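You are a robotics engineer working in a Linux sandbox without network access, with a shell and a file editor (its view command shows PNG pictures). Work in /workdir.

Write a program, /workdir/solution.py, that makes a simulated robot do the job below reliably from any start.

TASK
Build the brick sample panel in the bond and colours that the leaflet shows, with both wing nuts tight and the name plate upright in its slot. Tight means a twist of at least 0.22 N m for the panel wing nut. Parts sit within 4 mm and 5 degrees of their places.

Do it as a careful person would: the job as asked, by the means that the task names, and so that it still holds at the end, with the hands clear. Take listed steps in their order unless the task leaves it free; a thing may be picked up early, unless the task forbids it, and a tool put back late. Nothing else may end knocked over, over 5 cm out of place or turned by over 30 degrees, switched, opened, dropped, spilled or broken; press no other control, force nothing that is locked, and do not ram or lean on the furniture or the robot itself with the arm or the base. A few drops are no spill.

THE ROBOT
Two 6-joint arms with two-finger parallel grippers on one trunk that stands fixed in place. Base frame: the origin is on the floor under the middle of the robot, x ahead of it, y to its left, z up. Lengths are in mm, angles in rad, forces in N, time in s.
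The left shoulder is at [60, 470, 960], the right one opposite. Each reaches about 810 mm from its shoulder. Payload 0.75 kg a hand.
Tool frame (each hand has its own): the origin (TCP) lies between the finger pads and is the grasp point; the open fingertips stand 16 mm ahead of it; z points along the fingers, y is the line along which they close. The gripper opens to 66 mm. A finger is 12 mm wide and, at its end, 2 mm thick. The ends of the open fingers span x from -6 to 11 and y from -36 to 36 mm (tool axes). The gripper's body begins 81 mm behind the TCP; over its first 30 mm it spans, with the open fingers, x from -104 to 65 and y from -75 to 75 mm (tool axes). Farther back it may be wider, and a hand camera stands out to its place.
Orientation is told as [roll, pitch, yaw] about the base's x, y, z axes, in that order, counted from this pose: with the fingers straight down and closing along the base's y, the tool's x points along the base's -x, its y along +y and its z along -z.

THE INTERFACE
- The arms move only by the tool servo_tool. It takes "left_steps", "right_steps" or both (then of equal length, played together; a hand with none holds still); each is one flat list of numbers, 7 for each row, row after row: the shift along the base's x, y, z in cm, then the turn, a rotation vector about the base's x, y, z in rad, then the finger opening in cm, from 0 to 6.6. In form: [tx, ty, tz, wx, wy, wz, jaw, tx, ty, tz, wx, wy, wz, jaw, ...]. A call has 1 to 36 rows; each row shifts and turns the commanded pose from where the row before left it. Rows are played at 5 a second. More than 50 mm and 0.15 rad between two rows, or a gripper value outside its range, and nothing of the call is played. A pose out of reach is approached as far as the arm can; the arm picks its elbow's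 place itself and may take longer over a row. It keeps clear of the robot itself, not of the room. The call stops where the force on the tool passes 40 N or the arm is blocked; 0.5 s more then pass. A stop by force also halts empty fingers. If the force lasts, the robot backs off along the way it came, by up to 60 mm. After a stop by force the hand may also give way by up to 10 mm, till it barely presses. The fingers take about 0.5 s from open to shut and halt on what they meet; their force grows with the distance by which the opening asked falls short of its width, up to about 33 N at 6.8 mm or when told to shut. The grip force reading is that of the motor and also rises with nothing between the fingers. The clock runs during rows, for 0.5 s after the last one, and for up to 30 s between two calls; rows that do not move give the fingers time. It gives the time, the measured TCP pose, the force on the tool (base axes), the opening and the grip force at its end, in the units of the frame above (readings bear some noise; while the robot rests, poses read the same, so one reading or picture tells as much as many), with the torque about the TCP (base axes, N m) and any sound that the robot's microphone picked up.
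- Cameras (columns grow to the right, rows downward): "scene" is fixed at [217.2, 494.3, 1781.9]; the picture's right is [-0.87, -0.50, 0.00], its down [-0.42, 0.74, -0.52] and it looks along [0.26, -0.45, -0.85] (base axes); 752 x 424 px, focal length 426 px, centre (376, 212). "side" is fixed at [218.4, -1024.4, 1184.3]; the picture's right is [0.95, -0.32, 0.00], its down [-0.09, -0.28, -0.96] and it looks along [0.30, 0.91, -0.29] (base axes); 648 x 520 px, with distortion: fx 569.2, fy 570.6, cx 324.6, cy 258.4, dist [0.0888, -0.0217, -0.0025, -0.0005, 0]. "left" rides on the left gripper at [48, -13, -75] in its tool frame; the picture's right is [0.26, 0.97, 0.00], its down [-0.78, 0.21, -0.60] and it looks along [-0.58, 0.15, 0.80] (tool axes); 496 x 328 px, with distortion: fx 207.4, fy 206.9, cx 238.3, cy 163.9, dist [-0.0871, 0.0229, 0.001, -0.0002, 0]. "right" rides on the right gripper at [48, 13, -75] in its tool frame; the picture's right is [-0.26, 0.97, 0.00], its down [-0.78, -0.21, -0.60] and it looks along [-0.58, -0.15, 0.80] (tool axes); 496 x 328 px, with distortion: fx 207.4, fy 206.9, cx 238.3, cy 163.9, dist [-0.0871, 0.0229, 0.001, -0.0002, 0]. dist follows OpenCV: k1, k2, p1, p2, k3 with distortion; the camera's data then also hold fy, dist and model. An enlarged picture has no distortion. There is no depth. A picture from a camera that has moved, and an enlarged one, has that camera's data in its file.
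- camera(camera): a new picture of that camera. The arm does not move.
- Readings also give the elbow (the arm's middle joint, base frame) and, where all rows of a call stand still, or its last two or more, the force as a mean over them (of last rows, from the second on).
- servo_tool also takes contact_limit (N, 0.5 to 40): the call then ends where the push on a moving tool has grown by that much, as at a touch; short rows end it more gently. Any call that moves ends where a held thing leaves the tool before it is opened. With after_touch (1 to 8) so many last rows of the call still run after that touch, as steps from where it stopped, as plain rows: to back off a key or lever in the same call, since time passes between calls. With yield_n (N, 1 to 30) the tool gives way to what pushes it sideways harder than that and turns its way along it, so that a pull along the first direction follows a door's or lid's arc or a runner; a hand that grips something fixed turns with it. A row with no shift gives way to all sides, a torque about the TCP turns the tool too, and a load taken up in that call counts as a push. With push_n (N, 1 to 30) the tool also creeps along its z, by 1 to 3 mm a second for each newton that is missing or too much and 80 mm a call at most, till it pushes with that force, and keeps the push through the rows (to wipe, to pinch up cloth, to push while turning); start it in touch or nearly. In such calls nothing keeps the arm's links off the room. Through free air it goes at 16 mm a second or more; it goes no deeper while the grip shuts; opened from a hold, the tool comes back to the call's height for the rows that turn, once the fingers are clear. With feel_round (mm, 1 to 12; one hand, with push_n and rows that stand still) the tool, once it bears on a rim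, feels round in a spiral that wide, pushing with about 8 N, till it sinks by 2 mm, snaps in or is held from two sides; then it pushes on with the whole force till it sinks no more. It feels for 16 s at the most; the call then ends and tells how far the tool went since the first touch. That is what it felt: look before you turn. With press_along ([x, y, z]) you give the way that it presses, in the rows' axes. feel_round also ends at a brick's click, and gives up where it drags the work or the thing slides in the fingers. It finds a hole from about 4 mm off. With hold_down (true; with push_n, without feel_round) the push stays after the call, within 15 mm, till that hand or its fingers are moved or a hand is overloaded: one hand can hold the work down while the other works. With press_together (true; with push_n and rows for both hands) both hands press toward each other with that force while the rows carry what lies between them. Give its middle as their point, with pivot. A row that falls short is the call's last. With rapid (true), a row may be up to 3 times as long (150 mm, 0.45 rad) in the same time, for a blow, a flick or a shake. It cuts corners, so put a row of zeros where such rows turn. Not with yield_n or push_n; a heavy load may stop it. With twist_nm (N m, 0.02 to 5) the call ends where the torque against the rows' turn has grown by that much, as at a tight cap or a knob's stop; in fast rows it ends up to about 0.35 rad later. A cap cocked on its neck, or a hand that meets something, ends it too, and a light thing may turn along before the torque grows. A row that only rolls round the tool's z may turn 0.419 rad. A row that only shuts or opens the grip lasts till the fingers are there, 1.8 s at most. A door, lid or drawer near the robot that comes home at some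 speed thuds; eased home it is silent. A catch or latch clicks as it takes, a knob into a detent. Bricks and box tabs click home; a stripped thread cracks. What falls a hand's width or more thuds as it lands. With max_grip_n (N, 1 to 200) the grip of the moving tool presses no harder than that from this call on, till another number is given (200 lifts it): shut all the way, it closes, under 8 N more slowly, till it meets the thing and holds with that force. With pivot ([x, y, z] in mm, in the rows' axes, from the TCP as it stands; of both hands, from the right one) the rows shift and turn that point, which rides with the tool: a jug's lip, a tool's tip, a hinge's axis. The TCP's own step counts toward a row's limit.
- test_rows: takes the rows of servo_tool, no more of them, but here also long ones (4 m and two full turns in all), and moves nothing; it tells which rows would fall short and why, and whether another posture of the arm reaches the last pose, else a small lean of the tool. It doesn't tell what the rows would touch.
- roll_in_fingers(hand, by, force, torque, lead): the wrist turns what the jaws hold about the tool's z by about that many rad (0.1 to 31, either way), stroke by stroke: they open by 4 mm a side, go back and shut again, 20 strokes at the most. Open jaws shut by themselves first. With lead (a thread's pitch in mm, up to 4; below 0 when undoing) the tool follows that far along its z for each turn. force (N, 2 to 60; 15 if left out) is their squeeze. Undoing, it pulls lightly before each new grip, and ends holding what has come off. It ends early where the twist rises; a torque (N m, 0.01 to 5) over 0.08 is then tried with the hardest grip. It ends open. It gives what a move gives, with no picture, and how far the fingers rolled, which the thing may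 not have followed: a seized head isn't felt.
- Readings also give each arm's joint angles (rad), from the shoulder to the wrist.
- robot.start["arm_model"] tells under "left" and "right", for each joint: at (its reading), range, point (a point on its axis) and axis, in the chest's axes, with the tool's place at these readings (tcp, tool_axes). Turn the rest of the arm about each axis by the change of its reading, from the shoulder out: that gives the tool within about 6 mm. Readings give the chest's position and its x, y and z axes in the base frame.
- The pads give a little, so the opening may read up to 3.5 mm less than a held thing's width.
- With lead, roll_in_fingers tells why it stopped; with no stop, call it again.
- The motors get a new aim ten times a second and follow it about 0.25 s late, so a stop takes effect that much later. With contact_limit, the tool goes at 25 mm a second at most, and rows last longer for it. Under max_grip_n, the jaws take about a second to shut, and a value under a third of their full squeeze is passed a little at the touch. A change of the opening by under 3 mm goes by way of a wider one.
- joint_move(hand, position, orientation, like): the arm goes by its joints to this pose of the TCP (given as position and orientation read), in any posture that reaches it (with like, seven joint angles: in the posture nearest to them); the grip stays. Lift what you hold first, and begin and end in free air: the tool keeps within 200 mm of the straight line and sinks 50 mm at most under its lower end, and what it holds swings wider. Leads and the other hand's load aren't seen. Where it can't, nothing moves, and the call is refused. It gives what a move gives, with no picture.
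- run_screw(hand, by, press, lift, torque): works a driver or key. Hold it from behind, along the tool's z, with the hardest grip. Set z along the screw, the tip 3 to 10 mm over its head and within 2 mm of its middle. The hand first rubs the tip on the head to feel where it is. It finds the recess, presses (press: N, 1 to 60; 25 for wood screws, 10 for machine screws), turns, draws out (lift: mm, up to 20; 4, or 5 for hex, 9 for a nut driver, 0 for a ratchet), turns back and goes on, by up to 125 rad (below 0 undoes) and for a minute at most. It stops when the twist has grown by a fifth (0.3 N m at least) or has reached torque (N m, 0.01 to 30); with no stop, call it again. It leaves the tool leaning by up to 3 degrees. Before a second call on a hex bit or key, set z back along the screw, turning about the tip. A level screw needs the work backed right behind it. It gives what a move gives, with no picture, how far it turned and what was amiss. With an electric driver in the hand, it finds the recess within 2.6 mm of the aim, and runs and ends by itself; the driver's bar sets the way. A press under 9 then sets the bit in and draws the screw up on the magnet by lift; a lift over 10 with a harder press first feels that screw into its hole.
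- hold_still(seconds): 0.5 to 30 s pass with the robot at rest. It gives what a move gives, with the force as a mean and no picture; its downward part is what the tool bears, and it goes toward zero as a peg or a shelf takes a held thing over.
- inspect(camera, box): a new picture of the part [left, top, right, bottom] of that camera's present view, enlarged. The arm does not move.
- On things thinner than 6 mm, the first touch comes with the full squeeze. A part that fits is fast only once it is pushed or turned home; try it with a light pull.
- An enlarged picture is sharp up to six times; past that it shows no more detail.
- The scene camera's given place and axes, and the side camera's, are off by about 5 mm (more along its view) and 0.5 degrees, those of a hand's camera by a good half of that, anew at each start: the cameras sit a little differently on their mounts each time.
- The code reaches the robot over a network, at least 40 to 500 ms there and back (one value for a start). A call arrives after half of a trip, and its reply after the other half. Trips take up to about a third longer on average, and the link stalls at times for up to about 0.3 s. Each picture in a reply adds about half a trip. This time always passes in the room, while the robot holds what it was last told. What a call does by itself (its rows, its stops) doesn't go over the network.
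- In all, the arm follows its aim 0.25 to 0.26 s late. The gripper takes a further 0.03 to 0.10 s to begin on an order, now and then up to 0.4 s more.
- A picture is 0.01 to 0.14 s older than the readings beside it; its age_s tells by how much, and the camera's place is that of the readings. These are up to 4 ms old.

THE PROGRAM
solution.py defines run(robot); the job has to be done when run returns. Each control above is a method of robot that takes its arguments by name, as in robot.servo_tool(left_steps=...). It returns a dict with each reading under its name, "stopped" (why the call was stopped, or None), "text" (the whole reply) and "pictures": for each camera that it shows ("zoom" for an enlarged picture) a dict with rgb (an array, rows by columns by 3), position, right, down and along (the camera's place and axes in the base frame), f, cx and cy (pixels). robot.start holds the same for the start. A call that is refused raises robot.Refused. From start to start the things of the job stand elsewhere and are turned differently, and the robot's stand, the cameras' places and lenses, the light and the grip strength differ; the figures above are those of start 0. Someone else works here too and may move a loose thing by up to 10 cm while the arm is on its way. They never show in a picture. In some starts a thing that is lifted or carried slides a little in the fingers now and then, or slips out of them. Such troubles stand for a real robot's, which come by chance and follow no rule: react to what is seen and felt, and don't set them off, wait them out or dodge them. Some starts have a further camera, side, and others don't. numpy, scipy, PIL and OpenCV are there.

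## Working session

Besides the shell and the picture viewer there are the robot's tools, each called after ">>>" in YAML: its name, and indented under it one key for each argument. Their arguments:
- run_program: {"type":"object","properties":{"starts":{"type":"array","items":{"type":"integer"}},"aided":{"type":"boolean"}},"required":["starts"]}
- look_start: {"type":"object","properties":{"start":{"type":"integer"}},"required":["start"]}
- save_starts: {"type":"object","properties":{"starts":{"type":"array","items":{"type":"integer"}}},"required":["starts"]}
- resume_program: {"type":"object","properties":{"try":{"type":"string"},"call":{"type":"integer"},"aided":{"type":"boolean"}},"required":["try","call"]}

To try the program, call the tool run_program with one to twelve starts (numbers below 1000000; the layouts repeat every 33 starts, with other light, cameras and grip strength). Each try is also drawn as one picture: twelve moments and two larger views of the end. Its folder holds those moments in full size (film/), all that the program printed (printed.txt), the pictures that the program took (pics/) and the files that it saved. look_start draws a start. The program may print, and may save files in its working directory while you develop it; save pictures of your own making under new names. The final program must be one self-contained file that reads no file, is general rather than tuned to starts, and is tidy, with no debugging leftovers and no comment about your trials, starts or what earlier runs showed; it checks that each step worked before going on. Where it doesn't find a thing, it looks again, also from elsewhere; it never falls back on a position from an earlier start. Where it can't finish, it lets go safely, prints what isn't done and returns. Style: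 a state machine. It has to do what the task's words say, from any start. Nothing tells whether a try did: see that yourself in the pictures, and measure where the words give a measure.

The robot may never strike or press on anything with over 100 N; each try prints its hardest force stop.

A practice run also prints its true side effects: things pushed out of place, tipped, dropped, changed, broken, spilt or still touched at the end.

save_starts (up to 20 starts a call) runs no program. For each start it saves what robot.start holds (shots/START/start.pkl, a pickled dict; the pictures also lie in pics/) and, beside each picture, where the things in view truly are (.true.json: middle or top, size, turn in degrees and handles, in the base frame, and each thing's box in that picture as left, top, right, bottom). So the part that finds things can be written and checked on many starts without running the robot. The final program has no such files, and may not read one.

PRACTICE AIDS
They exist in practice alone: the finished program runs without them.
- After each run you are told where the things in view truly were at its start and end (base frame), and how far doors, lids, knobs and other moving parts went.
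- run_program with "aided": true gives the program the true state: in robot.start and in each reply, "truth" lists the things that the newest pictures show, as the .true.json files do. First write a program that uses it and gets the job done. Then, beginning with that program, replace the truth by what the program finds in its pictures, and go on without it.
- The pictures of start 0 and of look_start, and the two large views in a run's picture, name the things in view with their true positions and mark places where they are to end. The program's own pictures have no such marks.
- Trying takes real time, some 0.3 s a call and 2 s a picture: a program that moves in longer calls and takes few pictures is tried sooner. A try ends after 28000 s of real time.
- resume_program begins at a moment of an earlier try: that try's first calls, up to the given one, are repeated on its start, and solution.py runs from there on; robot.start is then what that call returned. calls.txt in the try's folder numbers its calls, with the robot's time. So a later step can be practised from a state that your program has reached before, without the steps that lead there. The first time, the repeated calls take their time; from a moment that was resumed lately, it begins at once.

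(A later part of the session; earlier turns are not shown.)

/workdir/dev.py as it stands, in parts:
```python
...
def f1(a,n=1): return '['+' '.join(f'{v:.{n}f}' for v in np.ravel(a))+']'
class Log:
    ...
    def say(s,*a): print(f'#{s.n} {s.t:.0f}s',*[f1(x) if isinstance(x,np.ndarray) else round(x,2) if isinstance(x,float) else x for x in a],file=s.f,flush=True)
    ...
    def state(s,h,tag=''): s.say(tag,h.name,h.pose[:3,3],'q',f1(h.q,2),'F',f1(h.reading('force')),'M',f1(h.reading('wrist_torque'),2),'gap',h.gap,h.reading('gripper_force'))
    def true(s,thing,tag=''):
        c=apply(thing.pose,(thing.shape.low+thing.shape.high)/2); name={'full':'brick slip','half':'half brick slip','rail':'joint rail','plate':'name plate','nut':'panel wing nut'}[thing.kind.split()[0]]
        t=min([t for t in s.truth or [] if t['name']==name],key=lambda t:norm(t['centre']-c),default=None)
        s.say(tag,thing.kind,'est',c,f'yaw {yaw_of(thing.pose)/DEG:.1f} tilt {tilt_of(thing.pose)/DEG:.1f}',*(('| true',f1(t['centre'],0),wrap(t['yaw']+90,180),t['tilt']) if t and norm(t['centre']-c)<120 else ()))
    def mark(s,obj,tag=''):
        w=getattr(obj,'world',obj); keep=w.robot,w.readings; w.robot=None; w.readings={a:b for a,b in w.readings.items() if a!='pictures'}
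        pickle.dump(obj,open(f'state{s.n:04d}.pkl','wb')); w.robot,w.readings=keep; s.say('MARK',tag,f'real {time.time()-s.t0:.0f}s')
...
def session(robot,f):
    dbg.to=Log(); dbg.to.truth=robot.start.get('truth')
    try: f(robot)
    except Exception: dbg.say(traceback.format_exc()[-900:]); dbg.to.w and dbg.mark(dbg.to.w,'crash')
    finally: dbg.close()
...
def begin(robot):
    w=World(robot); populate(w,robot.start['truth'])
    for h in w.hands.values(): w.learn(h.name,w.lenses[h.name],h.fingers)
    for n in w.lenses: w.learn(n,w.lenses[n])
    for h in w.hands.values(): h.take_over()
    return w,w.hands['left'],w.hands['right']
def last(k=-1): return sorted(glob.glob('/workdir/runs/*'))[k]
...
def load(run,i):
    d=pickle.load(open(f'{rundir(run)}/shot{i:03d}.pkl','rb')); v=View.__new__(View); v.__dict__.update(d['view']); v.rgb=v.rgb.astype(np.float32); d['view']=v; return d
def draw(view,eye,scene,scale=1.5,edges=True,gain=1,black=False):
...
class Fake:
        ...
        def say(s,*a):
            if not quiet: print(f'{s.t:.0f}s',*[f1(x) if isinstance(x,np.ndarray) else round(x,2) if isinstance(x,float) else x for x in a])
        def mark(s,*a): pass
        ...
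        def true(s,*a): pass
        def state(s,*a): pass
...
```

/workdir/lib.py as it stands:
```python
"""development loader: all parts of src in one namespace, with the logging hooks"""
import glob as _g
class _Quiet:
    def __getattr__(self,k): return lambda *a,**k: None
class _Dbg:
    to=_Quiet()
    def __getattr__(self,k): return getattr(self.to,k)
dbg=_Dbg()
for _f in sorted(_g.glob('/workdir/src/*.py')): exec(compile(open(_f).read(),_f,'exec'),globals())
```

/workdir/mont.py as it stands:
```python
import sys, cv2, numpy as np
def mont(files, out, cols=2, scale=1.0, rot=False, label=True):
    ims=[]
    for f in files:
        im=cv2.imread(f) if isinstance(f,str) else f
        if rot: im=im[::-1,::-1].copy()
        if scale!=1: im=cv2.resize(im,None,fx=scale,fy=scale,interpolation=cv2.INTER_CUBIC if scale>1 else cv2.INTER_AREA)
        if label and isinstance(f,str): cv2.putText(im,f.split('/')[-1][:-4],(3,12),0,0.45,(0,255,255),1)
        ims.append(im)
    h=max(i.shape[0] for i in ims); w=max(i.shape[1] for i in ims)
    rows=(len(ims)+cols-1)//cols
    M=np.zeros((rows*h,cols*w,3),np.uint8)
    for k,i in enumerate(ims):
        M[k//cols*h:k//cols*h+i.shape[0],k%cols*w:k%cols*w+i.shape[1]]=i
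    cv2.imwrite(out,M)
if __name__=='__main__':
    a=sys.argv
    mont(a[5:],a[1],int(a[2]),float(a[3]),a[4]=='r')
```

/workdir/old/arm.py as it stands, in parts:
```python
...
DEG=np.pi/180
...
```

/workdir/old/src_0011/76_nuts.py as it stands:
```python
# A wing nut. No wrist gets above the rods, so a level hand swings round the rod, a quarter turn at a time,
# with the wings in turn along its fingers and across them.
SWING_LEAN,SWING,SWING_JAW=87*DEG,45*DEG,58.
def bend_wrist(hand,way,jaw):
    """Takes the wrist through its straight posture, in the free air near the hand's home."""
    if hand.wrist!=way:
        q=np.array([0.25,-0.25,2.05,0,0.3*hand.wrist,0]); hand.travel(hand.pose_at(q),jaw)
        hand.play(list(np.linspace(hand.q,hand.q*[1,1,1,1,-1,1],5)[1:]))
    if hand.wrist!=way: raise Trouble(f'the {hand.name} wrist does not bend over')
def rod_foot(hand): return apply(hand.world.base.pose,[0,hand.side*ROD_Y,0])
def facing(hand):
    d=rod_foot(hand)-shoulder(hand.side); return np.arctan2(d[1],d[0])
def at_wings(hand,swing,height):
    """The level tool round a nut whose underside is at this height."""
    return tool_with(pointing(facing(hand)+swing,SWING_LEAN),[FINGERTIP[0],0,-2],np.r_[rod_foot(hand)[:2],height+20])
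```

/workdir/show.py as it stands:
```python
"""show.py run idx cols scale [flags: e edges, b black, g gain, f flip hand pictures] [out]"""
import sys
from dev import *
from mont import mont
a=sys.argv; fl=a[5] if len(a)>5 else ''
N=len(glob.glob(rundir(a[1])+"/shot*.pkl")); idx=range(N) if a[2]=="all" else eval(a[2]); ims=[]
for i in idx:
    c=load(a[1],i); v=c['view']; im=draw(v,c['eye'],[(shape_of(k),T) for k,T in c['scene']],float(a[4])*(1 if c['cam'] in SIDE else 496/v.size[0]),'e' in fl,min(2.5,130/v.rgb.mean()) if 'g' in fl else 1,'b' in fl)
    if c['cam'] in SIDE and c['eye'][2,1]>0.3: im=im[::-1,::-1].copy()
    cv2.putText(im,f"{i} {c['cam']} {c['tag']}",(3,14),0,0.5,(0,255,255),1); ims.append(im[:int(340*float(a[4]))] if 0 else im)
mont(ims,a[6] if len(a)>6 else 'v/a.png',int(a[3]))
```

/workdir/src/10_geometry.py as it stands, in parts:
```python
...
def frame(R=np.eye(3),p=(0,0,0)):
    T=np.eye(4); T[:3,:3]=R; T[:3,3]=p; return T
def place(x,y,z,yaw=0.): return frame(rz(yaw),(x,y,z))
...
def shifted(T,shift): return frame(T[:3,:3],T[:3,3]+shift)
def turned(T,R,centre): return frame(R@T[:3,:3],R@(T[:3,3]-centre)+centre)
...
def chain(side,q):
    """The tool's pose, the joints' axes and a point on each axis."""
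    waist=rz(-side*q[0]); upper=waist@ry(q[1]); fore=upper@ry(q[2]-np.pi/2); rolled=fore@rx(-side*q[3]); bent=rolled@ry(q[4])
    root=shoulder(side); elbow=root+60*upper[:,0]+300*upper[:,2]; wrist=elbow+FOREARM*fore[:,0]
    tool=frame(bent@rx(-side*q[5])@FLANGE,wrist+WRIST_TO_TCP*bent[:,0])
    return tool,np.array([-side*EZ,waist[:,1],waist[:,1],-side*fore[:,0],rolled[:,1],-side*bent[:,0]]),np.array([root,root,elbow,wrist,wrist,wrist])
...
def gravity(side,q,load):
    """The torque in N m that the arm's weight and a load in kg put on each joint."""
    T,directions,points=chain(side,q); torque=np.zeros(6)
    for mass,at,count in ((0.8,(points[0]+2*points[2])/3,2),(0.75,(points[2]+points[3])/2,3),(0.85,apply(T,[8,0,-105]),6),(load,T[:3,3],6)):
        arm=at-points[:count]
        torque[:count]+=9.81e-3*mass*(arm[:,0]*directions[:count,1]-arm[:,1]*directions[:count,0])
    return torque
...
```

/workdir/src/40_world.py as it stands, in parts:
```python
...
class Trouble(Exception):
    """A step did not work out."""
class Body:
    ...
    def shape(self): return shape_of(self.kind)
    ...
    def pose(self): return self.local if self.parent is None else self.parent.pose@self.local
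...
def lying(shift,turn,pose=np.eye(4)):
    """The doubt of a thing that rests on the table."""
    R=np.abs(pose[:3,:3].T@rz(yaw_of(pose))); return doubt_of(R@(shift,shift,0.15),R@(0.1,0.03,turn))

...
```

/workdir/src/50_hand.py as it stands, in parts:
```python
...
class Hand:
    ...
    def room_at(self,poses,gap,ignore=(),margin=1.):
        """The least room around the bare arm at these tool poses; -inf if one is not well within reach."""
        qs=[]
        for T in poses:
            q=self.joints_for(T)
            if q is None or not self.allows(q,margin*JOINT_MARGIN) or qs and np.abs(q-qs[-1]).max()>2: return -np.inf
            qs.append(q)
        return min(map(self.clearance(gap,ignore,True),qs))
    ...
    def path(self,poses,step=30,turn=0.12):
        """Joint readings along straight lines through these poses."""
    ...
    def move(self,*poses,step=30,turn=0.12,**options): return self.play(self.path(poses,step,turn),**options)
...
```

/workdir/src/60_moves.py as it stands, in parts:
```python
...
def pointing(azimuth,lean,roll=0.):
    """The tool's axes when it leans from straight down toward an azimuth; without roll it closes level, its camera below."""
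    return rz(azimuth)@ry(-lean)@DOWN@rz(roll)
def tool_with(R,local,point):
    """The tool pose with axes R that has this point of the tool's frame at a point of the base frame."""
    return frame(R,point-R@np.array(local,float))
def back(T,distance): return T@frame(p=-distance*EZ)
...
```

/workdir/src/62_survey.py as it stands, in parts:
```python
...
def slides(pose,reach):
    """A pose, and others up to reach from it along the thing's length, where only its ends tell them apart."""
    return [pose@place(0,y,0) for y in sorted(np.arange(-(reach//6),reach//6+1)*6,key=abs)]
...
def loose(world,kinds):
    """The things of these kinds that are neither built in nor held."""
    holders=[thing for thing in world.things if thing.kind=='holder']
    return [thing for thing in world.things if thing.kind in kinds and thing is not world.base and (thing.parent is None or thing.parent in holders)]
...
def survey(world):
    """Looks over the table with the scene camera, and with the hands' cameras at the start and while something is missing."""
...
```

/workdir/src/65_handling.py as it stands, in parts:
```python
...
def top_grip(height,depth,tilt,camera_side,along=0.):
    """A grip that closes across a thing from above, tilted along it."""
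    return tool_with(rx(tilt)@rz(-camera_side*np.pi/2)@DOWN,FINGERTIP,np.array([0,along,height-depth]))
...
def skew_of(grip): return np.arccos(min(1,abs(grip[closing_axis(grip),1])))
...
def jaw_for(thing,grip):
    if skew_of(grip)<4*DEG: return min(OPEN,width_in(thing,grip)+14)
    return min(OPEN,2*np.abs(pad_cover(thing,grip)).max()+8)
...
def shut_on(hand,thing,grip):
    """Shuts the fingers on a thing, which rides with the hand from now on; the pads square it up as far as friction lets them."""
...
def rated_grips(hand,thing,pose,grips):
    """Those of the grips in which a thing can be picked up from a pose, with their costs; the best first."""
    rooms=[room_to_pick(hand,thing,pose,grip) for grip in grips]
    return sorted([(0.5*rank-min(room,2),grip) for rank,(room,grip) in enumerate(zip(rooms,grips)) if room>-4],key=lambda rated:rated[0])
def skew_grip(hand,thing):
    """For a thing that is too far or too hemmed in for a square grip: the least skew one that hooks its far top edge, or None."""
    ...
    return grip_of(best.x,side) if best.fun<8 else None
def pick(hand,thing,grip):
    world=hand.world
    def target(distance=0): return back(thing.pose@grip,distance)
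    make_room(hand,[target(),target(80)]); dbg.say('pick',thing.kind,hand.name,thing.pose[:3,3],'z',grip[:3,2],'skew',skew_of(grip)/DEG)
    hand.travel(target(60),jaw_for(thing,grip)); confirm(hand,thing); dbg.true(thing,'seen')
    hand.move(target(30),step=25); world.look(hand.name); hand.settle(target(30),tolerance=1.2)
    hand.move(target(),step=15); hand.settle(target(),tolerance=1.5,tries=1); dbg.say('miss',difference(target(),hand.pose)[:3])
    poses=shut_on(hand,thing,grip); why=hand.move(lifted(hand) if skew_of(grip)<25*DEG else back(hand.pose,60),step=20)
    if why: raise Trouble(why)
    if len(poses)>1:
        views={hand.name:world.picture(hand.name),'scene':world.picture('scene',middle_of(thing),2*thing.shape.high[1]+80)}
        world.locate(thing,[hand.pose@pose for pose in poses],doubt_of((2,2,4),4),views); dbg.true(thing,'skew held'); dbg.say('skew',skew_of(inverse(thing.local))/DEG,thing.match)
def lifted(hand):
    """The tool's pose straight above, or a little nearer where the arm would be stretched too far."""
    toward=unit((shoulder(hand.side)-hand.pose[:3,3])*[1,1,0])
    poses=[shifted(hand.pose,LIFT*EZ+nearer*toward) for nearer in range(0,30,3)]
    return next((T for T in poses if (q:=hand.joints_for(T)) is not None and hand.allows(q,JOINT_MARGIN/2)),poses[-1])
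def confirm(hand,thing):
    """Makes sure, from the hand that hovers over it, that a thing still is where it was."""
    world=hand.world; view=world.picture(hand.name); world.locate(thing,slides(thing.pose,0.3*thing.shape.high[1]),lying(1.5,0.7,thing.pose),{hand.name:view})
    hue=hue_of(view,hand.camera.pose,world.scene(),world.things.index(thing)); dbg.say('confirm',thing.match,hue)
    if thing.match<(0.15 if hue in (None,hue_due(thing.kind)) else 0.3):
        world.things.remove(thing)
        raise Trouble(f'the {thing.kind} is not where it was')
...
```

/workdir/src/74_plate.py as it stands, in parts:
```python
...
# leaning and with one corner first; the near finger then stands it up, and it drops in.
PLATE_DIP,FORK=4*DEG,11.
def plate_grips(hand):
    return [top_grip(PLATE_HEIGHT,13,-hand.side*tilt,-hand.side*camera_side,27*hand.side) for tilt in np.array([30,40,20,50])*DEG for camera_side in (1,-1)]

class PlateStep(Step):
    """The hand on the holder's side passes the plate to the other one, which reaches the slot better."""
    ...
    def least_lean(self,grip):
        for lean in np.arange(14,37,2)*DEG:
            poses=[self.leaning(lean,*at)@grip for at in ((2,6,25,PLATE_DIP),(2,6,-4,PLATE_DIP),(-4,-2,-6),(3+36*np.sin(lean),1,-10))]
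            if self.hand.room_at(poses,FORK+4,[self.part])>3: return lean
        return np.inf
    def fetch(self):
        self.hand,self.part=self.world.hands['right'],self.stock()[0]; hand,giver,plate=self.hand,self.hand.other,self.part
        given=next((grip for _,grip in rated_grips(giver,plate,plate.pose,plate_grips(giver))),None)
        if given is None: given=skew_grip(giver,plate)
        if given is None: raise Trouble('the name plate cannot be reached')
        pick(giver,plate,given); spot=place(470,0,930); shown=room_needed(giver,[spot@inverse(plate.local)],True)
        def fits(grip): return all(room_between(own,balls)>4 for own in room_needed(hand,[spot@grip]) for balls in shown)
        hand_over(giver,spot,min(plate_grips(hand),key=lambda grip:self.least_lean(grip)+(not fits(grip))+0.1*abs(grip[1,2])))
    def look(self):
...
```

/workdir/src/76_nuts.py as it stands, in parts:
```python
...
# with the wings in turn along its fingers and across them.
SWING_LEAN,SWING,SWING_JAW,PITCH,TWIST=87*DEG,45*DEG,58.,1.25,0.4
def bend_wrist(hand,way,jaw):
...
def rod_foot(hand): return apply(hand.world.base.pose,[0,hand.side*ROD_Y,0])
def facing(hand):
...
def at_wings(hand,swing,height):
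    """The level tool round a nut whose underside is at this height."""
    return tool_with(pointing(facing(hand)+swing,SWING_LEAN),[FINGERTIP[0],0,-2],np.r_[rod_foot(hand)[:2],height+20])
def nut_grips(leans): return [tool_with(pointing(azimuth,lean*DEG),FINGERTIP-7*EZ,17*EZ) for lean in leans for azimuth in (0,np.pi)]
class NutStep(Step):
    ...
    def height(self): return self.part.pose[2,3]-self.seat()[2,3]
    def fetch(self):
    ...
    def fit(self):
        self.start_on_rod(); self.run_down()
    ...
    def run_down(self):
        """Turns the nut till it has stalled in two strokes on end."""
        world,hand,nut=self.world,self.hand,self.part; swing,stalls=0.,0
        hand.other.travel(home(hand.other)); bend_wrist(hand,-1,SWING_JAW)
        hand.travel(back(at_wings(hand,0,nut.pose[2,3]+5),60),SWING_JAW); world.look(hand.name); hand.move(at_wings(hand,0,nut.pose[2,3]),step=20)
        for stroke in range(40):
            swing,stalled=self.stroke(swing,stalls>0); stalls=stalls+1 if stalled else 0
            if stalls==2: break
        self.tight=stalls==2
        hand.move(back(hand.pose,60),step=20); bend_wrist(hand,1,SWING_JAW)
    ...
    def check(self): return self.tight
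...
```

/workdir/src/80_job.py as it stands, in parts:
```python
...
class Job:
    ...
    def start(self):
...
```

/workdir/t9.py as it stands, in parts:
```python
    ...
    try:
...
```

```bash
cd /workdir; export OMP_NUM_THREADS=1; python3 - <<'EOF'
def sub(path,old,new,count=1):
    s=open(path).read(); assert old in s,(path,old); open(path,'w').write(s.replace(old,new,count))
p='src/74_plate.py'
sub(p,"PLATE_DIP,FORK=4*DEG,11.","PLATE_DIP,FORK=4*DEG,14.")
sub(p,'''def plate_grips(hand):
    return [top_grip(PLATE_HEIGHT,13,-hand.side*tilt,-hand.side*camera_side,27*hand.side) for tilt in np.array([30,40,20,50])*DEG for camera_side in (1,-1)]
''','''def plate_grips(hand,tilts,along):
    return [top_grip(PLATE_HEIGHT,13,-hand.side*tilt*DEG,-hand.side*camera_side,along*hand.side) for tilt in tilts for camera_side in (1,-1)]
def grip_from_holder(hand,plate):
    """The grip with the least lean that reaches the plate."""
    for lean,upright in itertools.product((0,5,10,12,14,17),plate_grips(hand,(30,25,35),36)):
        grip=turned(upright,ry(-lean*DEG),(PLATE_HEIGHT-7)*EZ); T=plate.pose@grip
        if hand.room_at([T,back(T,30),back(T,60),shifted(T,20*EZ)],jaw_for(plate,grip),[plate],0.3)>2: return grip
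    raise Trouble('the name plate cannot be reached')
''')
sub(p,'''        given=next((grip for _,grip in rated_grips(giver,plate,plate.pose,plate_grips(giver))),None)
        if given is None: given=skew_grip(giver,plate)
        if given is None: raise Trouble('the name plate cannot be reached')
        pick(giver,plate,given); spot=place(470,0,930); shown''','''        pick(giver,plate,grip_from_holder(giver,plate)); spot=frame(ry(-15*DEG),(450,0,850)); shown''')
sub(p,"min(plate_grips(hand),key=lambda grip:self.least_lean(grip)+(not fits(grip))+0.1*abs(grip[1,2])))","min(plate_grips(hand,(20,15,25,30),28),key=lambda grip:self.least_lean(grip)+(not fits(grip))))")
sub(p,"(3+36*np.sin(lean),1,-10)]","]") if 0 else None
sub(p,"(3+36*np.sin(lean),1,-10))]","(FORK/2-3+34*np.sin(lean),1,-5))]")
EOF
python3 t9.py 0 3 16 2>&1 | sed 's/np.float32//g'| cut -c1-170;  cat v/t5_a.txt | grep -v "^    [lrs]" | cut -c1-150
```

```text
===== 0
0s pick plate left [690.0 275.0 745.0] z [0.2 -0.5 -0.8] skew 12.0
4s confirm 0.7 None
7s miss [0.0 0.0 0.0]
9s skew 0.0 0.7
19s miss [0.0 0.0 0.0]
[[-0.    0.97  0.26 22.1 ]
 [ 1.    0.   -0.    0.  ]
 [-0.    0.26 -0.97 55.12]
 [ 0.    0.    0.    1.  ]]
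22s lean 28.0
30s corner [-4.0 -7.3 6.0 105.8 -6.0 0.2]
32s slid [-4.0 -7.3 -4.0 95.8 -6.0 0.2]
33s level [-4.0 -3.6 -3.0 97.0 -7.0 -7.8]
33s seen [-4.0 -3.6 -3.0 97.0 -7.0 -7.8]
37s miss [0.0 -0.0 0.0]
38s pick nut right [590.0 -514.0 740.0] z [0.7 0.0 -0.7] skew 0.0
41s confirm 0.7 None
43s miss [0.0 -0.0 0.0]
46s swing 30.0
54s nut [0.0 0.0 20.0] 0.0 0.7
55s nut [0.0 0.0 4.0] 0.0 0.7
58s nut [0.0 0.0 -9.0] 0.0 0.7
63s nut [0.0 0.0 -6.0] 0.0 0.7
room [(9.1), (9.1), (9.1), (11.5), (11.9), (13.3), (11.5)] [(9.1), (11.5)]
room [(1.1), (1.1), (3.5), (4.8), (5.3), (6.8), (8.0)] [(1.1), (8.0)]
80s pick nut left [530.0 450.0 740.0] z [0.7 0.0 -0.7] skew 0.0
85s confirm 0.7 None
88s miss [0.0 0.0 0.0]
90s swing 10.0
97s nut [-0.0 0.0 20.0] 0.0 0.7
98s nut [-0.0 0.0 4.0] 0.0 0.7
100s nut [-0.0 -0.0 -9.0] 0.0 0.7
105s nut [0.0 0.0 -6.0] 0.0 0.7
room [(11.5), (11.5), (13.3), (11.5), (11.5), (9.1), (9.1)] [(11.5), (9.1)]
room [(9.0), (7.3), (6.8), (5.3), (3.5), (2.0), (1.1)] [(9.0), (1.1)]
===== 3
0s pick plate left [640.0 325.0 745.0] z [0.0 -0.5 -0.9] skew 0.0
4s confirm 0.7 None
6s miss [0.0 0.0 0.0]
19s miss [-0.0 -0.0 0.0]
[[  0.    -0.94  -0.34 -11.42]
 [ -1.    -0.     0.    -0.  ]
 [ -0.     0.34  -0.94  56.59]
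 [  0.     0.     0.     1.  ]]
22s lean 28.0
30s corner [-4.0 -7.3 6.0 105.8 -6.0 0.2]
31s slid [-4.0 -7.3 -4.0 95.8 -6.0 0.2]
33s level [-4.0 -3.6 -3.0 97.0 -7.0 -7.8]
33s seen [-4.0 -3.6 -3.0 97.0 -7.0 -7.8]
36s miss [0.0 0.0 0.0]
37s pick nut right [575.0 -474.0 740.0] z [0.7 0.0 -0.7] skew 0.0
42s confirm 0.7 None
44s miss [0.0 0.0 0.0]
47s swing 30.0
55s nut [0.0 0.0 20.0] 0.0 0.7
56s nut [0.0 0.0 4.0] 0.0 0.7
59s nut [-0.0 0.0 -9.0] 0.0 0.7
64s nut [0.0 0.0 -6.0] 0.0 0.7
room [(9.1), (9.1), (9.9), (11.5), (13.3), (12.5), (11.5)] [(9.1), (11.5)]
room [(1.1), (1.1), (3.5), (5.3), (6.5), (5.7), (7.3)] [(1.1), (7.3)]
81s skew [-19.4 0.0 0.0 -7.3] -1 -3.95
81s pick nut left [672.0 292.0 740.0] z [0.0 -0.3 -0.9] skew 0.04
85s confirm 0.7 None
87s miss [0.0 0.0 -0.0]
98s pick nut left [395.0 -0.0 740.0] z [0.7 0.0 -0.7] skew 0.0
102s confirm 0.7 None
104s miss [0.0 0.0 0.0]
106s swing 30.0
112s nut [-0.0 0.0 20.0] 0.0 0.7
113s nut [0.0 0.0 4.0] 0.0 0.7
116s nut [0.0 0.0 -9.0] 0.0 0.7
121s nut [0.0 0.0 -6.0] 0.0 0.7
room [(11.5), (11.8), (13.3), (11.5), (11.0), (9.1), (9.1)] [(11.5), (9.1)]
room [(8.1), (6.5), (6.8), (5.3), (3.5), (1.1), (1.1)] [(8.1), (1.1)]
===== 16
0s pick plate left [640.0 275.0 745.0] z [0.0 -0.5 -0.9] skew 0.0
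4s confirm 0.7 None
6s miss [0.0 0.0 0.0]
19s miss [-0.0 0.0 0.0]
[[  0.    -0.94  -0.34 -11.42]
 [ -1.     0.    -0.     0.  ]
 [  0.     0.34  -0.94  56.59]
 [  0.     0.     0.     1.  ]]
22s lean 28.0
31s corner [-4.0 -7.3 6.0 105.8 -6.0 0.2]
33s slid [-4.0 -7.3 -4.0 95.8 -6.0 0.2]
34s level [-4.0 -3.6 -3.0 97.0 -7.0 -7.8]
34s seen [-4.0 -3.6 -3.0 97.0 -7.0 -7.8]
38s miss [0.0 -0.0 0.0]
39s pick nut right [559.0 -457.0 740.0] z [0.3 0.0 -1.0] skew 0.0
43s confirm 0.7 None
46s miss [0.0 0.0 0.0]
56s pick nut right [395.0 0.0 740.0] z [0.7 0.0 -0.7] skew 0.0
57s confirm 0.7 None
60s miss [0.0 -0.0 -0.0]
62s swing 30.0
75s nut [0.0 -0.0 20.0] 0.0 0.7
76s nut [0.0 0.0 4.0] 0.0 0.7
79s nut [0.0 -0.0 -9.0] 0.0 0.7
85s nut [0.0 0.0 -6.0] 0.0 0.7
room [(9.1), (9.1), (9.1), (11.5), (12.5), (13.3), (11.5)] [(9.1), (11.5)]
room [(1.1), (1.1), (3.5), (5.3), (5.3), (6.5), (7.9)] [(1.1), (7.9)]
99s pick nut left [530.0 450.0 740.0] z [0.7 0.0 -0.7] skew 0.0
104s confirm 0.7 None
106s miss [0.0 0.0 0.0]
108s swing 30.0
116s nut [0.0 -0.0 20.0] 0.0 0.7
117s nut [0.0 0.0 4.0] 0.0 0.7
119s nut [0.0 0.0 -9.0] 0.0 0.7
125s nut [0.0 0.0 -6.0] 0.0 0.7
room [(11.5), (11.5), (13.3), (11.5), (11.5), (9.1), (9.1)] [(11.5), (9.1)]
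room [(10.0), (8.0), (6.8), (5.3), (3.5), (3.5), (1.1)] [(10.0), (1.1)]
start 5
     doubtful
  2 missing {} mean [-6.5 -0.1] spread [1.4 3.3] max [2.5 13.3] sd [7.6 6.0] 43s
     doubtful
  4 missing {} mean [-2.3 1.2] spread [0.5 3.4] max [1.6 13.7] sd [4.2 4.7] 43s
     doubtful
  5 missing {} mean [-1.5 1.8] spread [0.5 3.3] max [2.0 13.6] sd [3.5 4.3] 43s
     doubtful
  6 missing {} mean [-3.3 -0.2] spread [0.5 3.3] max [2.0 13.6] sd [3.0 3.8] 44s
     doubtful
  7 missing {} mean [-4.0 -2.9] spread [0.7 3.3] max [1.4 13.5] sd [2.8 3.0] 44s
```

```bash
cd /workdir; pkill -f t5.py; python3 - <<'EOF'
def sub(path,old,new,count=1):
    s=open(path).read(); assert old in s,(path,old); open(path,'w').write(s.replace(old,new,count))
sub('src/65_handling.py',"slides(thing.pose,0.3*thing.shape.high[1])","slides(thing.pose,min(30,0.6*thing.shape.high[1]))")
sub('src/76_nuts.py','''    """The level tool round a nut whose underside is at this height."""
    return tool_with(pointing(facing(hand)+swing,SWING_LEAN),[FINGERTIP[0],0,-2],np.r_[rod_foot(hand)[:2],height+20])''',
'''    """The level tool round a nut whose underside is at this height, with its pads above the rod's tip."""
    foot=rod_foot(hand)
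    return tool_with(pointing(facing(hand)+swing,SWING_LEAN),[FINGERTIP[0],0,-2],np.r_[foot[:2],max(height+20,foot[2]+ROD_TOP+9)])''')
sub('src/76_nuts.py',"for stroke in range(40):","for _ in range(MOST_STROKES):")
sub('src/76_nuts.py',"SWING_JAW,PITCH,TWIST=87*DEG,45*DEG,58.,1.25,0.4","SWING_JAW,PITCH,TWIST,MOST_STROKES=87*DEG,45*DEG,58.,1.25,0.4,40")
EOF
cat > solution.py <<'EOF'
import sys; sys.path.insert(0,'/workdir')
from dev import *
def run(robot): session(robot,test)
def test(robot):
    job=Job(robot); job.start(); job.survey(); w=job.world; dbg.mark(w,'surveyed')
    for t in loose(w,STOCK):
        if t.kind!='leaflet': dbg.true(t)
    least=PlateStep.least_lean; PlateStep.least_lean=lambda s,g:max(28*DEG,least(s,g))
    st=PlateStep(w); st.fetch(); st.fit(); dbg.say('ok',st.check())
    lib.MOST_STROKES=4
    st=NutStep(w,'left'); st.fetch(); st.fit()
EOF
```

```text
(no output)
```

>>> run_program:
  starts: [34]
  aided: true

```text
start 34: the program ran to its end; ended at 88 s after 27 calls; force stops 1, the hardest at 40 N; side effects: panel plate is still touched; picture: runs/044_start34/film.png
truly, at the start (base frame, mm): brick slip middle [394.0, 313.0, 768.0], turned -88.0 degrees; brick slip middle [469.0, -415.0, 768.0], turned -84.0 degrees; joint rail middle [386.0, -41.0, 746.0], turned -88.0 degrees; half brick slip middle [584.0, 260.0, 768.0], turned -79.0 degrees; brick slip middle [399.0, -427.0, 768.0], turned -78.0 degrees; half brick slip middle [657.0, 253.0, 768.0], turned -97.0 degrees; joint rail middle [448.0, -20.0, 746.0], turned -88.0 degrees; brick slip middle [524.0, 291.0, 768.0], turned -90.0 degrees; brick slip middle [527.0, -464.0, 768.0], turned -88.0 degrees; joint rail middle [513.0, -68.0,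 746.0], turned -93.0 degrees; half brick slip middle [580.0, -348.0, 768.0], turned -96.0 degrees; brick slip middle [480.0, 347.0, 768.0], turned -89.0 degrees; half brick slip middle [645.0, -385.0, 768.0], turned -97.0 degrees; joint rail middle [583.0, -47.0, 746.0], turned -90.0 degrees; name plate middle [690.0, 275.0, 768.0], turned -90.0 degrees; panel wing nut middle [644.0, -506.0, 751.0], turned -119.0 degrees
truly, at the end (base frame, mm): brick slip middle [394.0, 313.0, 768.0], turned -88.0 degrees; brick slip middle [469.0, -415.0, 768.0], turned -84.0 degrees; joint rail middle [386.0, -41.0, 746.0], turned -88.0 degrees; half brick slip middle [584.0, 260.0, 768.0], turned -79.0 degrees; brick slip middle [399.0, -427.0, 768.0], turned -78.0 degrees; half brick slip middle [657.0, 253.0, 768.0], turned -97.0 degrees; joint rail middle [448.0, -20.0, 746.0], turned -88.0 degrees; brick slip middle [524.0, 291.0, 768.0], turned -90.0 degrees; brick slip middle [527.0, -464.0, 768.0], turned -88.0 degrees; joint rail middle [513.0, -68.0, 746.0], turned -93.0 degrees; half brick slip middle [580.0, -348.0, 768.0], turned -96.0 degrees; brick slip middle [480.0, 347.0, 768.0], turned -89.0 degrees; half brick slip middle [645.0, -385.0, 768.0], turned -97.0 degrees; joint rail middle [583.0, -47.0, 746.0], turned -90.0 degrees; name plate middle [686.0, 276.0, 781.0], turned -89.0 degrees; panel wing nut middle [644.0, -506.0, 751.0], turned -119.0 degrees
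```

```bash
cd /workdir; ./lg "^$" 1 200
```

```text
/workdir/runs/044_start34
#0 0s look 0 left q0.74 n28 x2.5 hand[0.0 0.0 0.0][0.0 0.0 0.0]
#1 1s look 1 right q0.73 n34 x2.5 hand[0.0 0.0 0.0][0.0 0.0 0.0]
#8 11s look 2 scene q0.00 n0 x0.0
#8 11s doubtful
#8 11s found base [668.4 -42.6 740.1] 0.45 76.48
#8 11s found leaflet [711.6 -310.8 740.0] -4.01 20.67
#8 11s found rail [580.5 -31.3 740.0] 0.13 27.64
#8 11s found rail [382.1 -25.2 740.0] 1.66 25.6
#8 11s found rail [444.6 -3.3 740.0] 2.4 26.94
#8 11s found rail [510.7 -42.8 740.0] -3.06 26.52
#8 11s found full brown [467.5 -402.4 740.0] 6.58 21.5
#8 11s found full brown [525.2 -452.5 740.0] 1.87 21.04
#8 11s found full buff [397.4 -414.5 740.0] 12.05 15.85
#8 11s found full brown [521.0 316.5 740.0] -0.01 14.1
#8 11s found full red [476.2 375.6 740.0] 1.1 12.98
#8 11s found full brown [388.8 340.3 740.0] 2.06 13.77
#8 11s found half red [581.9 285.8 740.0] 11.57 11.2
#8 11s found half buff [578.6 -333.2 740.0] -5.42 10.97
#8 11s found half red [654.8 279.6 740.0] -6.63 9.69
#8 11s found half buff [643.4 -371.2 740.0] -6.72 9.25
#8 11s found plate [688.0 300.8 740.0] 0.38 4.21
#8 11s found nut [642.2 -492.5 740.0] -28.41 9.74
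#8 11s look 3 scene q0.63 n1227 x2.7
#10 48s look 4 left q0.61 n239 x2.5 hand[6.2 10.3 4.7][3.9 -3.1 -2.1]
#10 48s doubtful ('rail', '0.22', None)
#10 48s found nut [620.7 386.7 740.0] -0.91 5.59
#10 48s look 5 left q0.62 n32 x0.1 hand[0.0 0.0 0.0][0.0 -0.0 -0.0]
#12 57s look 6 left q0.61 n313 x3.1 hand[-5.1 -11.5 0.6][0.1 0.0 -1.0]
#12 57s doubtful
#14 62s look 7 right q0.50 n310 x1.9 hand[0.4 8.8 1.2][2.9 0.1 2.0]
#14 62s doubtful
#16 67s look 8 right q0.53 n454 x1.8 hand[3.2 -3.6 1.9][-0.0 -0.3 -0.3]
#16 67s doubtful ('half buff', '0.16', 'buff')
#16 67s missing {}
#16 67s MARK surveyed real 121s
#16 67s  rail est [584.0 -41.8 746.5] yaw 0.0 tilt 0.0 | true [583 -47 746] 0.0 0
#16 67s  rail est [387.5 -34.7 746.5] yaw 1.5 tilt 0.0 | true [386 -41 746] 2.0 0
#16 67s  rail est [449.5 -13.6 746.5] yaw 2.2 tilt 0.0 | true [448 -20 746] 2.0 0
#16 67s  full brown est [470.8 -409.5 768.5] yaw 6.3 tilt 0.0 | true [469 -415 768] 6.0 0
#16 67s  full brown est [528.1 -459.1 768.5] yaw 1.6 tilt 0.0 | true [527 -464 768] 2.0 0
#16 67s  full buff est [401.0 -421.1 768.5] yaw 11.7 tilt 0.0 | true [399 -427 768] 12.0 0
#16 67s  full brown est [526.4 296.5 768.5] yaw -0.5 tilt 0.0 | true [524 291 768] 0.0 0
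#16 67s  full red est [482.5 353.5 768.5] yaw 0.6 tilt 0.0 | true [480 347 768] 1.0 0
#16 67s  full brown est [395.7 319.5 768.5] yaw 1.6 tilt 0.0 | true [394 313 768] 2.0 0
#16 67s  half red est [586.3 265.1 768.5] yaw 10.8 tilt 0.0 | true [584 260 768] 11.0 0
#16 67s  half buff est [581.6 -342.1 768.5] yaw -5.8 tilt 0.0 | true [580 -348 768] -6.0 0
#16 67s  half red est [658.5 258.4 768.5] yaw -7.3 tilt 0.0 | true [657 253 768] -7.0 0
#16 67s  plate est [690.5 279.3 768.0] yaw 0.1 tilt 0.8 | true [690 275 768] 0.0 0
#16 67s  nut est [644.7 -499.9 751.5] yaw -28.4 tilt 0.0 | true [644 -506 751] -29.0 0
#16 67s  nut est [620.1 389.2 751.5] yaw -1.4 tilt 0.0
#16 67s  rail est [514.9 -57.7 746.5] yaw -3.3 tilt 0.1 | true [513 -68 746] -3.0 0
#16 67s  half buff est [645.9 -380.0 768.5] yaw -7.1 tilt 0.0 | true [645 -385 768] -7.0 0
#16 67s pick plate left [690.8 279.3 745.0] z [0.2 -0.5 -0.8] skew 12.0
#18 75s look 9 left q0.55 n191 x2.6 hand[2.2 1.6 -2.3][0.2 -0.5 0.2]
#18 75s located plate [4.5]
#18 75s confirm 0.45 yellow
#18 75s seen plate est [692.1 278.5 768.0] yaw -0.1 tilt 2.3 | true [690 275 768] 0.0 0
#20 77s look 10 left q0.55 n190 x1.7 hand[0.7 0.5 0.2][0.1 -0.2 0.1]
#25 84s miss [-0.5 0.8 -1.2]
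#26 85s shut left [689.9 327.4 787.8] q [0.04 1.15 0.67 0.68 1.13 1.38] F [-12.5 1.3 4.2] M [0.01 0.16 0.07] gap 3.0 27.6
#27 87s TEXT ['stopped in row 5 (left hand): the force on the tool passed its limit at 40 N (the readings are from after the stop); the commanded pose is now the measured one']
#27 87s Traceback (most recent call last):
  File "/workdir/dev.py", line 42, in session
    try: f(robot)
         ~^^^^^^^
  File "solution.py", line 9, in test
    st=PlateStep(w); st.fetch(); st.fit(); dbg.say('ok',st.check())
                     ~~~~~~~~^^
  File "/workdir/src/74_plate.py", line 33, in fetch
    pick(giver,plate,grip_from_holder(giver,plate)); spot=frame(ry(-15*DEG),(450,0,850)); shown=room_needed(giver,[spot@inverse(plate.local)],True)
    ~~~~^^^^^^^^^^^^^^^^^^^^^^^^^^^^^^^^^^^^^^^^^^^
  File "/workdir/src/65_handling.py", line 67, in pick
    if why: raise Trouble(why)
            ^^^^^^^^^^^^^^^^^^
lib.Trouble: stopped in row 5 (left hand): the force on the tool passed its limit at 40 N (the readings are from after the stop); the commanded pose is now the measured one
#27 87s MARK crash real 149s
```

```bash
cd /workdir; python3 - <<'EOF'
from dev import *
rec=pickle.load(open(last()+'/rec.pkl','rb'))
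for r in rec[-7:]: print(r['h'],r['n'],'start',f1(r['start'],3),'goal',f1(r['goal'],3),'q',f1(r['q'],3),'F',r['F'],'M',r['M'],f1(gravity(1,r['q'],0.03)),r['why'] and 'STOP', f1(chain(1,r['q'])[0][:3,3]),f1(chain(1,r['goal'])[0][:3,3]))
EOF
tail -3 runs/044*/calls.txt | cut -c1-600; python3 show.py - "[9,10]" 2 1.5 e
```

```text
left 2 start [-0.012 1.018 0.775 0.667 1.190 1.360] goal [0.016 1.063 0.761 0.683 1.138 1.346] q [0.023 1.065 0.752 0.674 1.145 1.361] F [-6.8, 0.2, 1.3] M [0.06, 0.11, -0.09] [0.0 10.0 3.8 -0.5 0.1 -0.0] None [685.1 341.9 821.6] [685.7 345.3 821.0]
left 1 start [0.023 1.065 0.752 0.674 1.145 1.361] goal [0.015 1.060 0.768 0.685 1.136 1.344] q [0.019 1.052 0.750 0.682 1.141 1.353] F [10.1, -0.1, -2.2] M [0.09, 0.02, 0.03] [0.0 10.0 3.8 -0.5 0.1 -0.0] None [688.8 343.4 831.4] [685.2 345.9 820.9]
left 1 start [0.019 1.052 0.750 0.682 1.141 1.353] goal [0.015 1.060 0.768 0.685 1.136 1.344] q [0.017 1.065 0.759 0.686 1.138 1.347] F [0.7, -0.1, 1.1] M [-0.06, 0.11, -0.1] [0.0 10.0 3.8 -0.5 0.1 -0.0] None [685.9 344.3 820.7] [685.2 345.9 820.9]
left 1 start [0.017 1.065 0.759 0.686 1.138 1.347] goal [0.015 1.060 0.768 0.685 1.136 1.344] q [0.016 1.058 0.768 0.688 1.136 1.344] F [11.2, -0.4, -2.5] M [0.0, 0.09, -0.09] [0.0 9.9 3.8 -0.5 0.1 -0.0] None [685.4 344.8 822.3] [685.2 345.9 820.9]
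left 1 start [0.016 1.058 0.768 0.688 1.136 1.344] goal [0.015 1.060 0.768 0.685 1.136 1.344] q [0.016 1.056 0.777 0.686 1.129 1.339] F [1.2, 0.4, 1.8] M [-0.08, 0.15, -0.07] [0.0 9.9 3.8 -0.5 0.1 -0.0] None [684.8 345.5 820.4] [685.2 345.9 820.9]
left 2 start [0.016 1.056 0.777 0.686 1.129 1.339] goal [0.040 1.147 0.679 0.681 1.124 1.368] q [0.040 1.147 0.681 0.675 1.124 1.365] F [-7.3, -0.3, 1.3] M [-0.05, 0.09, -0.01] [0.0 10.1 3.8 -0.5 0.1 -0.0] None [691.0 331.9 794.2] [691.6 331.3 795.5]
left 4 start [0.040 1.152 0.674 0.675 1.127 1.379] goal [0.040 1.061 0.619 0.643 1.252 1.462] q [0.037 1.150 0.623 0.654 1.206 1.428] F [4.0, -0.2, -0.2] M [0.02, 0.1, -0.1] [0.0 10.1 3.8 -0.5 0.1 -0.0] STOP [687.7 333.0 807.9] [690.1 330.9 863.5]
25 84.0 s servo_tool
26 85.4 s servo_tool
27 87.4 s servo_tool
```

View /workdir/v/a.png

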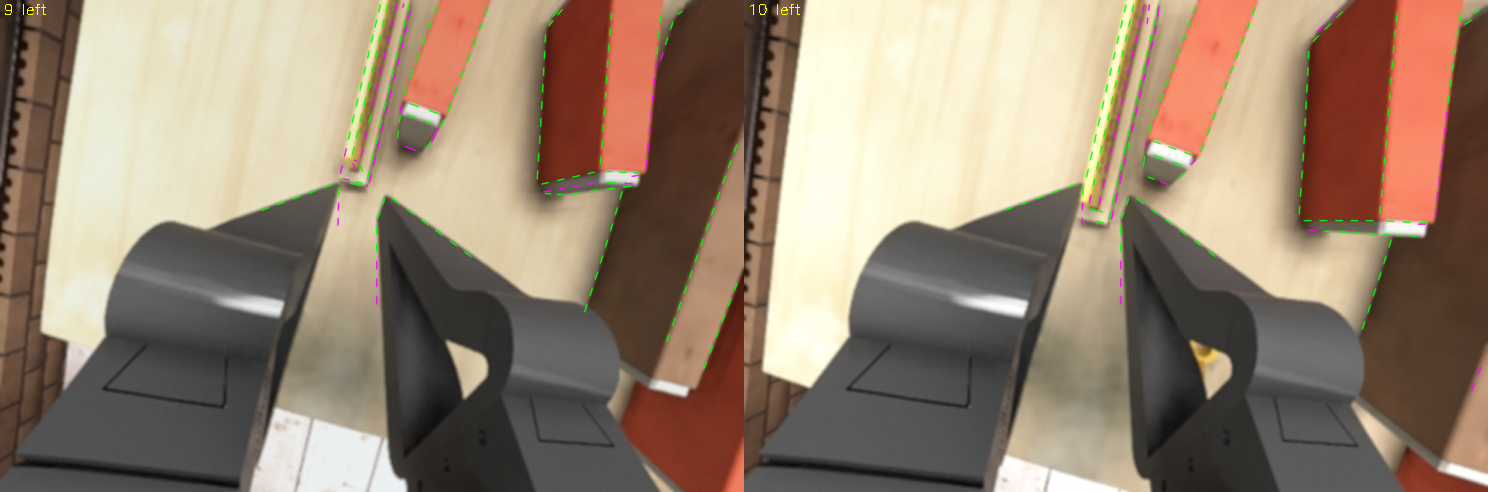

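View /workdir/runs/044_start34/film.png

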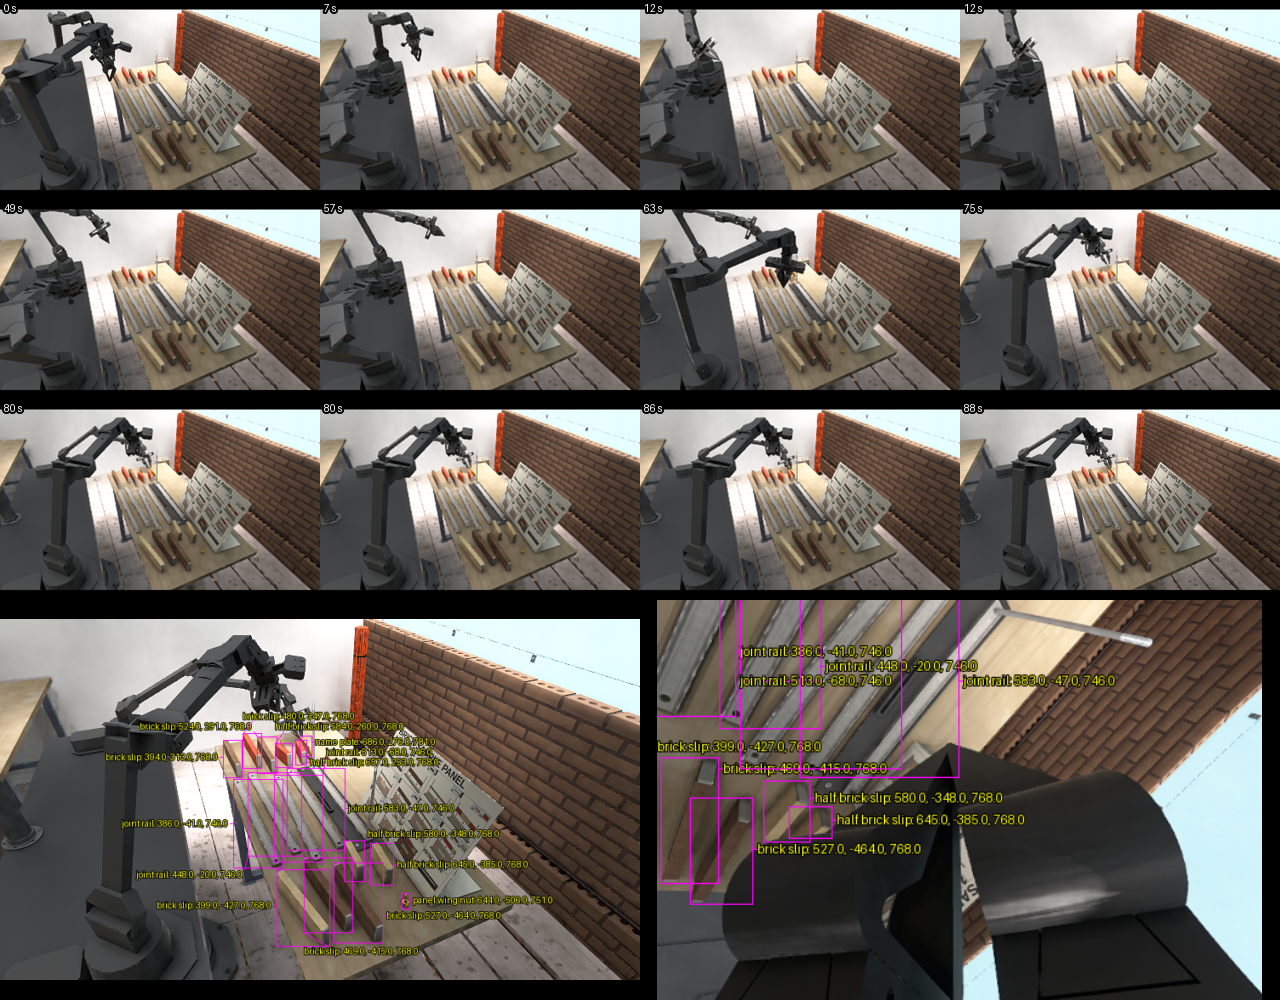

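```bash
cd /workdir; python3 - <<'EOF'
def sub(path,old,new,count=1):
    s=open(path).read(); assert old in s,(path,old); open(path,'w').write(s.replace(old,new,count))
p='src/65_handling.py'
sub(p,"def pick(hand,thing,grip):\n",'def pick(hand,thing,grip,way_out=()):\n    """Picks a thing up; way_out holds shifts that first free it from where it sits."""\n')
sub(p,"""    poses=shut_on(hand,thing,grip); why=hand.move(lifted(hand) if skew_of(grip)<25*DEG else back(hand.pose,60),step=20)
    if why: raise Trouble(why)
""","""    poses=shut_on(hand,thing,grip)
    if way_out: hand.move(*(shifted(hand.pose,shift) for shift in way_out),step=5,touch=True); dbg.state(hand,'out')
    why=hand.move(lifted(hand) if skew_of(grip)<25*DEG else back(hand.pose,60),step=20)
    if why: raise Trouble(why)
""")
p='src/74_plate.py'
sub(p,'''def plate_grips(hand,tilts,along):
    return [top_grip(PLATE_HEIGHT,13,''','''def plate_grips(hand,tilts,along,depth):
    return [top_grip(PLATE_HEIGHT,depth,''')
sub(p,'''def grip_from_holder(hand,plate):
    """The grip with the least lean that reaches the plate."""
    for lean,upright in itertools.product((0,5,10,12,14,17),plate_grips(hand,(30,25,35),36)):
        grip=turned(upright,ry(-lean*DEG),(PLATE_HEIGHT-7)*EZ); T=plate.pose@grip
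        if hand.room_at([T,back(T,30),back(T,60),shifted(T,20*EZ)],jaw_for(plate,grip),[plate],0.3)>2: return grip
''','''def pick_from_holder(hand,plate):
    """Takes the plate with the least lean that reaches it, and draws it out along that lean."""
    for lean,upright in itertools.product(np.array([0,5,10,12,14,17])*DEG,plate_grips(hand,(30,25,35),36,10)):
        grip=turned(upright,ry(-lean),(PLATE_HEIGHT-6)*EZ); T=plate.pose@grip
        if hand.room_at([T,back(T,30),back(T,60),shifted(T,20*EZ)],jaw_for(plate,grip),[plate],0.3)>2:
            return pick(hand,plate,grip,[plate.pose[:3,:3]@[-(33+z)*np.tan(lean),0,z] for z in (1,22)])
''')
sub(p,"pick(giver,plate,grip_from_holder(giver,plate))","pick_from_holder(giver,plate)")
sub(p,"plate_grips(hand,(20,15,25,30),28)","plate_grips(hand,(20,15,25,30),28,13)")
EOF
cat > solution.py <<'EOF'
import sys; sys.path.insert(0,'/workdir')
from dev import *
def run(robot): session(robot,test)
def test(robot):
    w,L,R=begin(robot); w.add('nut',place(619,384,740),lying(3,3))
    least=PlateStep.least_lean; PlateStep.least_lean=lambda s,g:max(28*DEG,least(s,g))
    w.things=[t for t in w.things if t.kind!='rail' or t.pose[0,3]<560]+[t for t in w.things if t.kind=='rail' and t.pose[0,3]>=560]
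    try:
        st=PlateStep(w); st.fetch(); st.fit(); dbg.say('ok',st.check())
    except Trouble:
        dbg.say(traceback.format_exc()[-600:]); return
    lib.MOST_STROKES=4
    st=NutStep(w,'left'); st.fetch(); st.fit()
EOF
```

```text
(no output)
```

>>> run_program:
  starts: [34]
  aided: true

```text
start 34: the program ran to its end; ended at 180 s after 135 calls; force stops 1, the hardest at 40 N; side effects: panel nut is still touched; picture: runs/045_start34/film.png
truly, at the start (base frame, mm): brick slip middle [394.0, 313.0, 768.0], turned -88.0 degrees; brick slip middle [469.0, -415.0, 768.0], turned -84.0 degrees; joint rail middle [386.0, -41.0, 746.0], turned -88.0 degrees; half brick slip middle [584.0, 260.0, 768.0], turned -79.0 degrees; brick slip middle [399.0, -427.0, 768.0], turned -78.0 degrees; half brick slip middle [657.0, 253.0, 768.0], turned -97.0 degrees; joint rail middle [448.0, -20.0, 746.0], turned -88.0 degrees; brick slip middle [524.0, 291.0, 768.0], turned -90.0 degrees; brick slip middle [527.0, -464.0, 768.0], turned -88.0 degrees; joint rail middle [513.0, -68.0, 746.0], turned -93.0 degrees; half brick slip middle [580.0, -348.0, 768.0], turned -96.0 degrees; brick slip middle [480.0, 347.0, 768.0], turned -89.0 degrees; half brick slip middle [645.0, -385.0, 768.0], turned -97.0 degrees; joint rail middle [583.0, -47.0, 746.0], turned -90.0 degrees; name plate middle [690.0, 275.0, 768.0], turned -90.0 degrees; panel wing nut middle [644.0, -506.0, 751.0], turned -119.0 degrees
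truly, at the end (base frame, mm): brick slip middle [394.0, 313.0, 768.0], turned -88.0 degrees; brick slip middle [469.0, -415.0, 768.0], turned -84.0 degrees; joint rail middle [386.0, -41.0, 746.0], turned -88.0 degrees; half brick slip middle [584.0, 260.0, 768.0], turned -79.0 degrees; brick slip middle [399.0, -427.0, 768.0], turned -78.0 degrees; half brick slip middle [657.0, 253.0, 768.0], turned -97.0 degrees; joint rail middle [448.0, -20.0, 746.0], turned -88.0 degrees; brick slip middle [524.0, 291.0, 768.0], turned -90.0 degrees; brick slip middle [527.0, -464.0, 768.0], turned -88.0 degrees; joint rail middle [513.0, -68.0, 746.0], turned -93.0 degrees; half brick slip middle [580.0, -348.0, 768.0], turned -96.0 degrees; brick slip middle [480.0, 347.0, 768.0], turned -89.0 degrees; half brick slip middle [645.0, -385.0, 768.0], turned -97.0 degrees; joint rail middle [583.0, -47.0, 746.0], turned -90.0 degrees; name plate middle [622.0, -60.0, 768.0], turned -90.0 degrees; panel wing nut middle [644.0, -506.0, 751.0], turned -119.0 degrees
```

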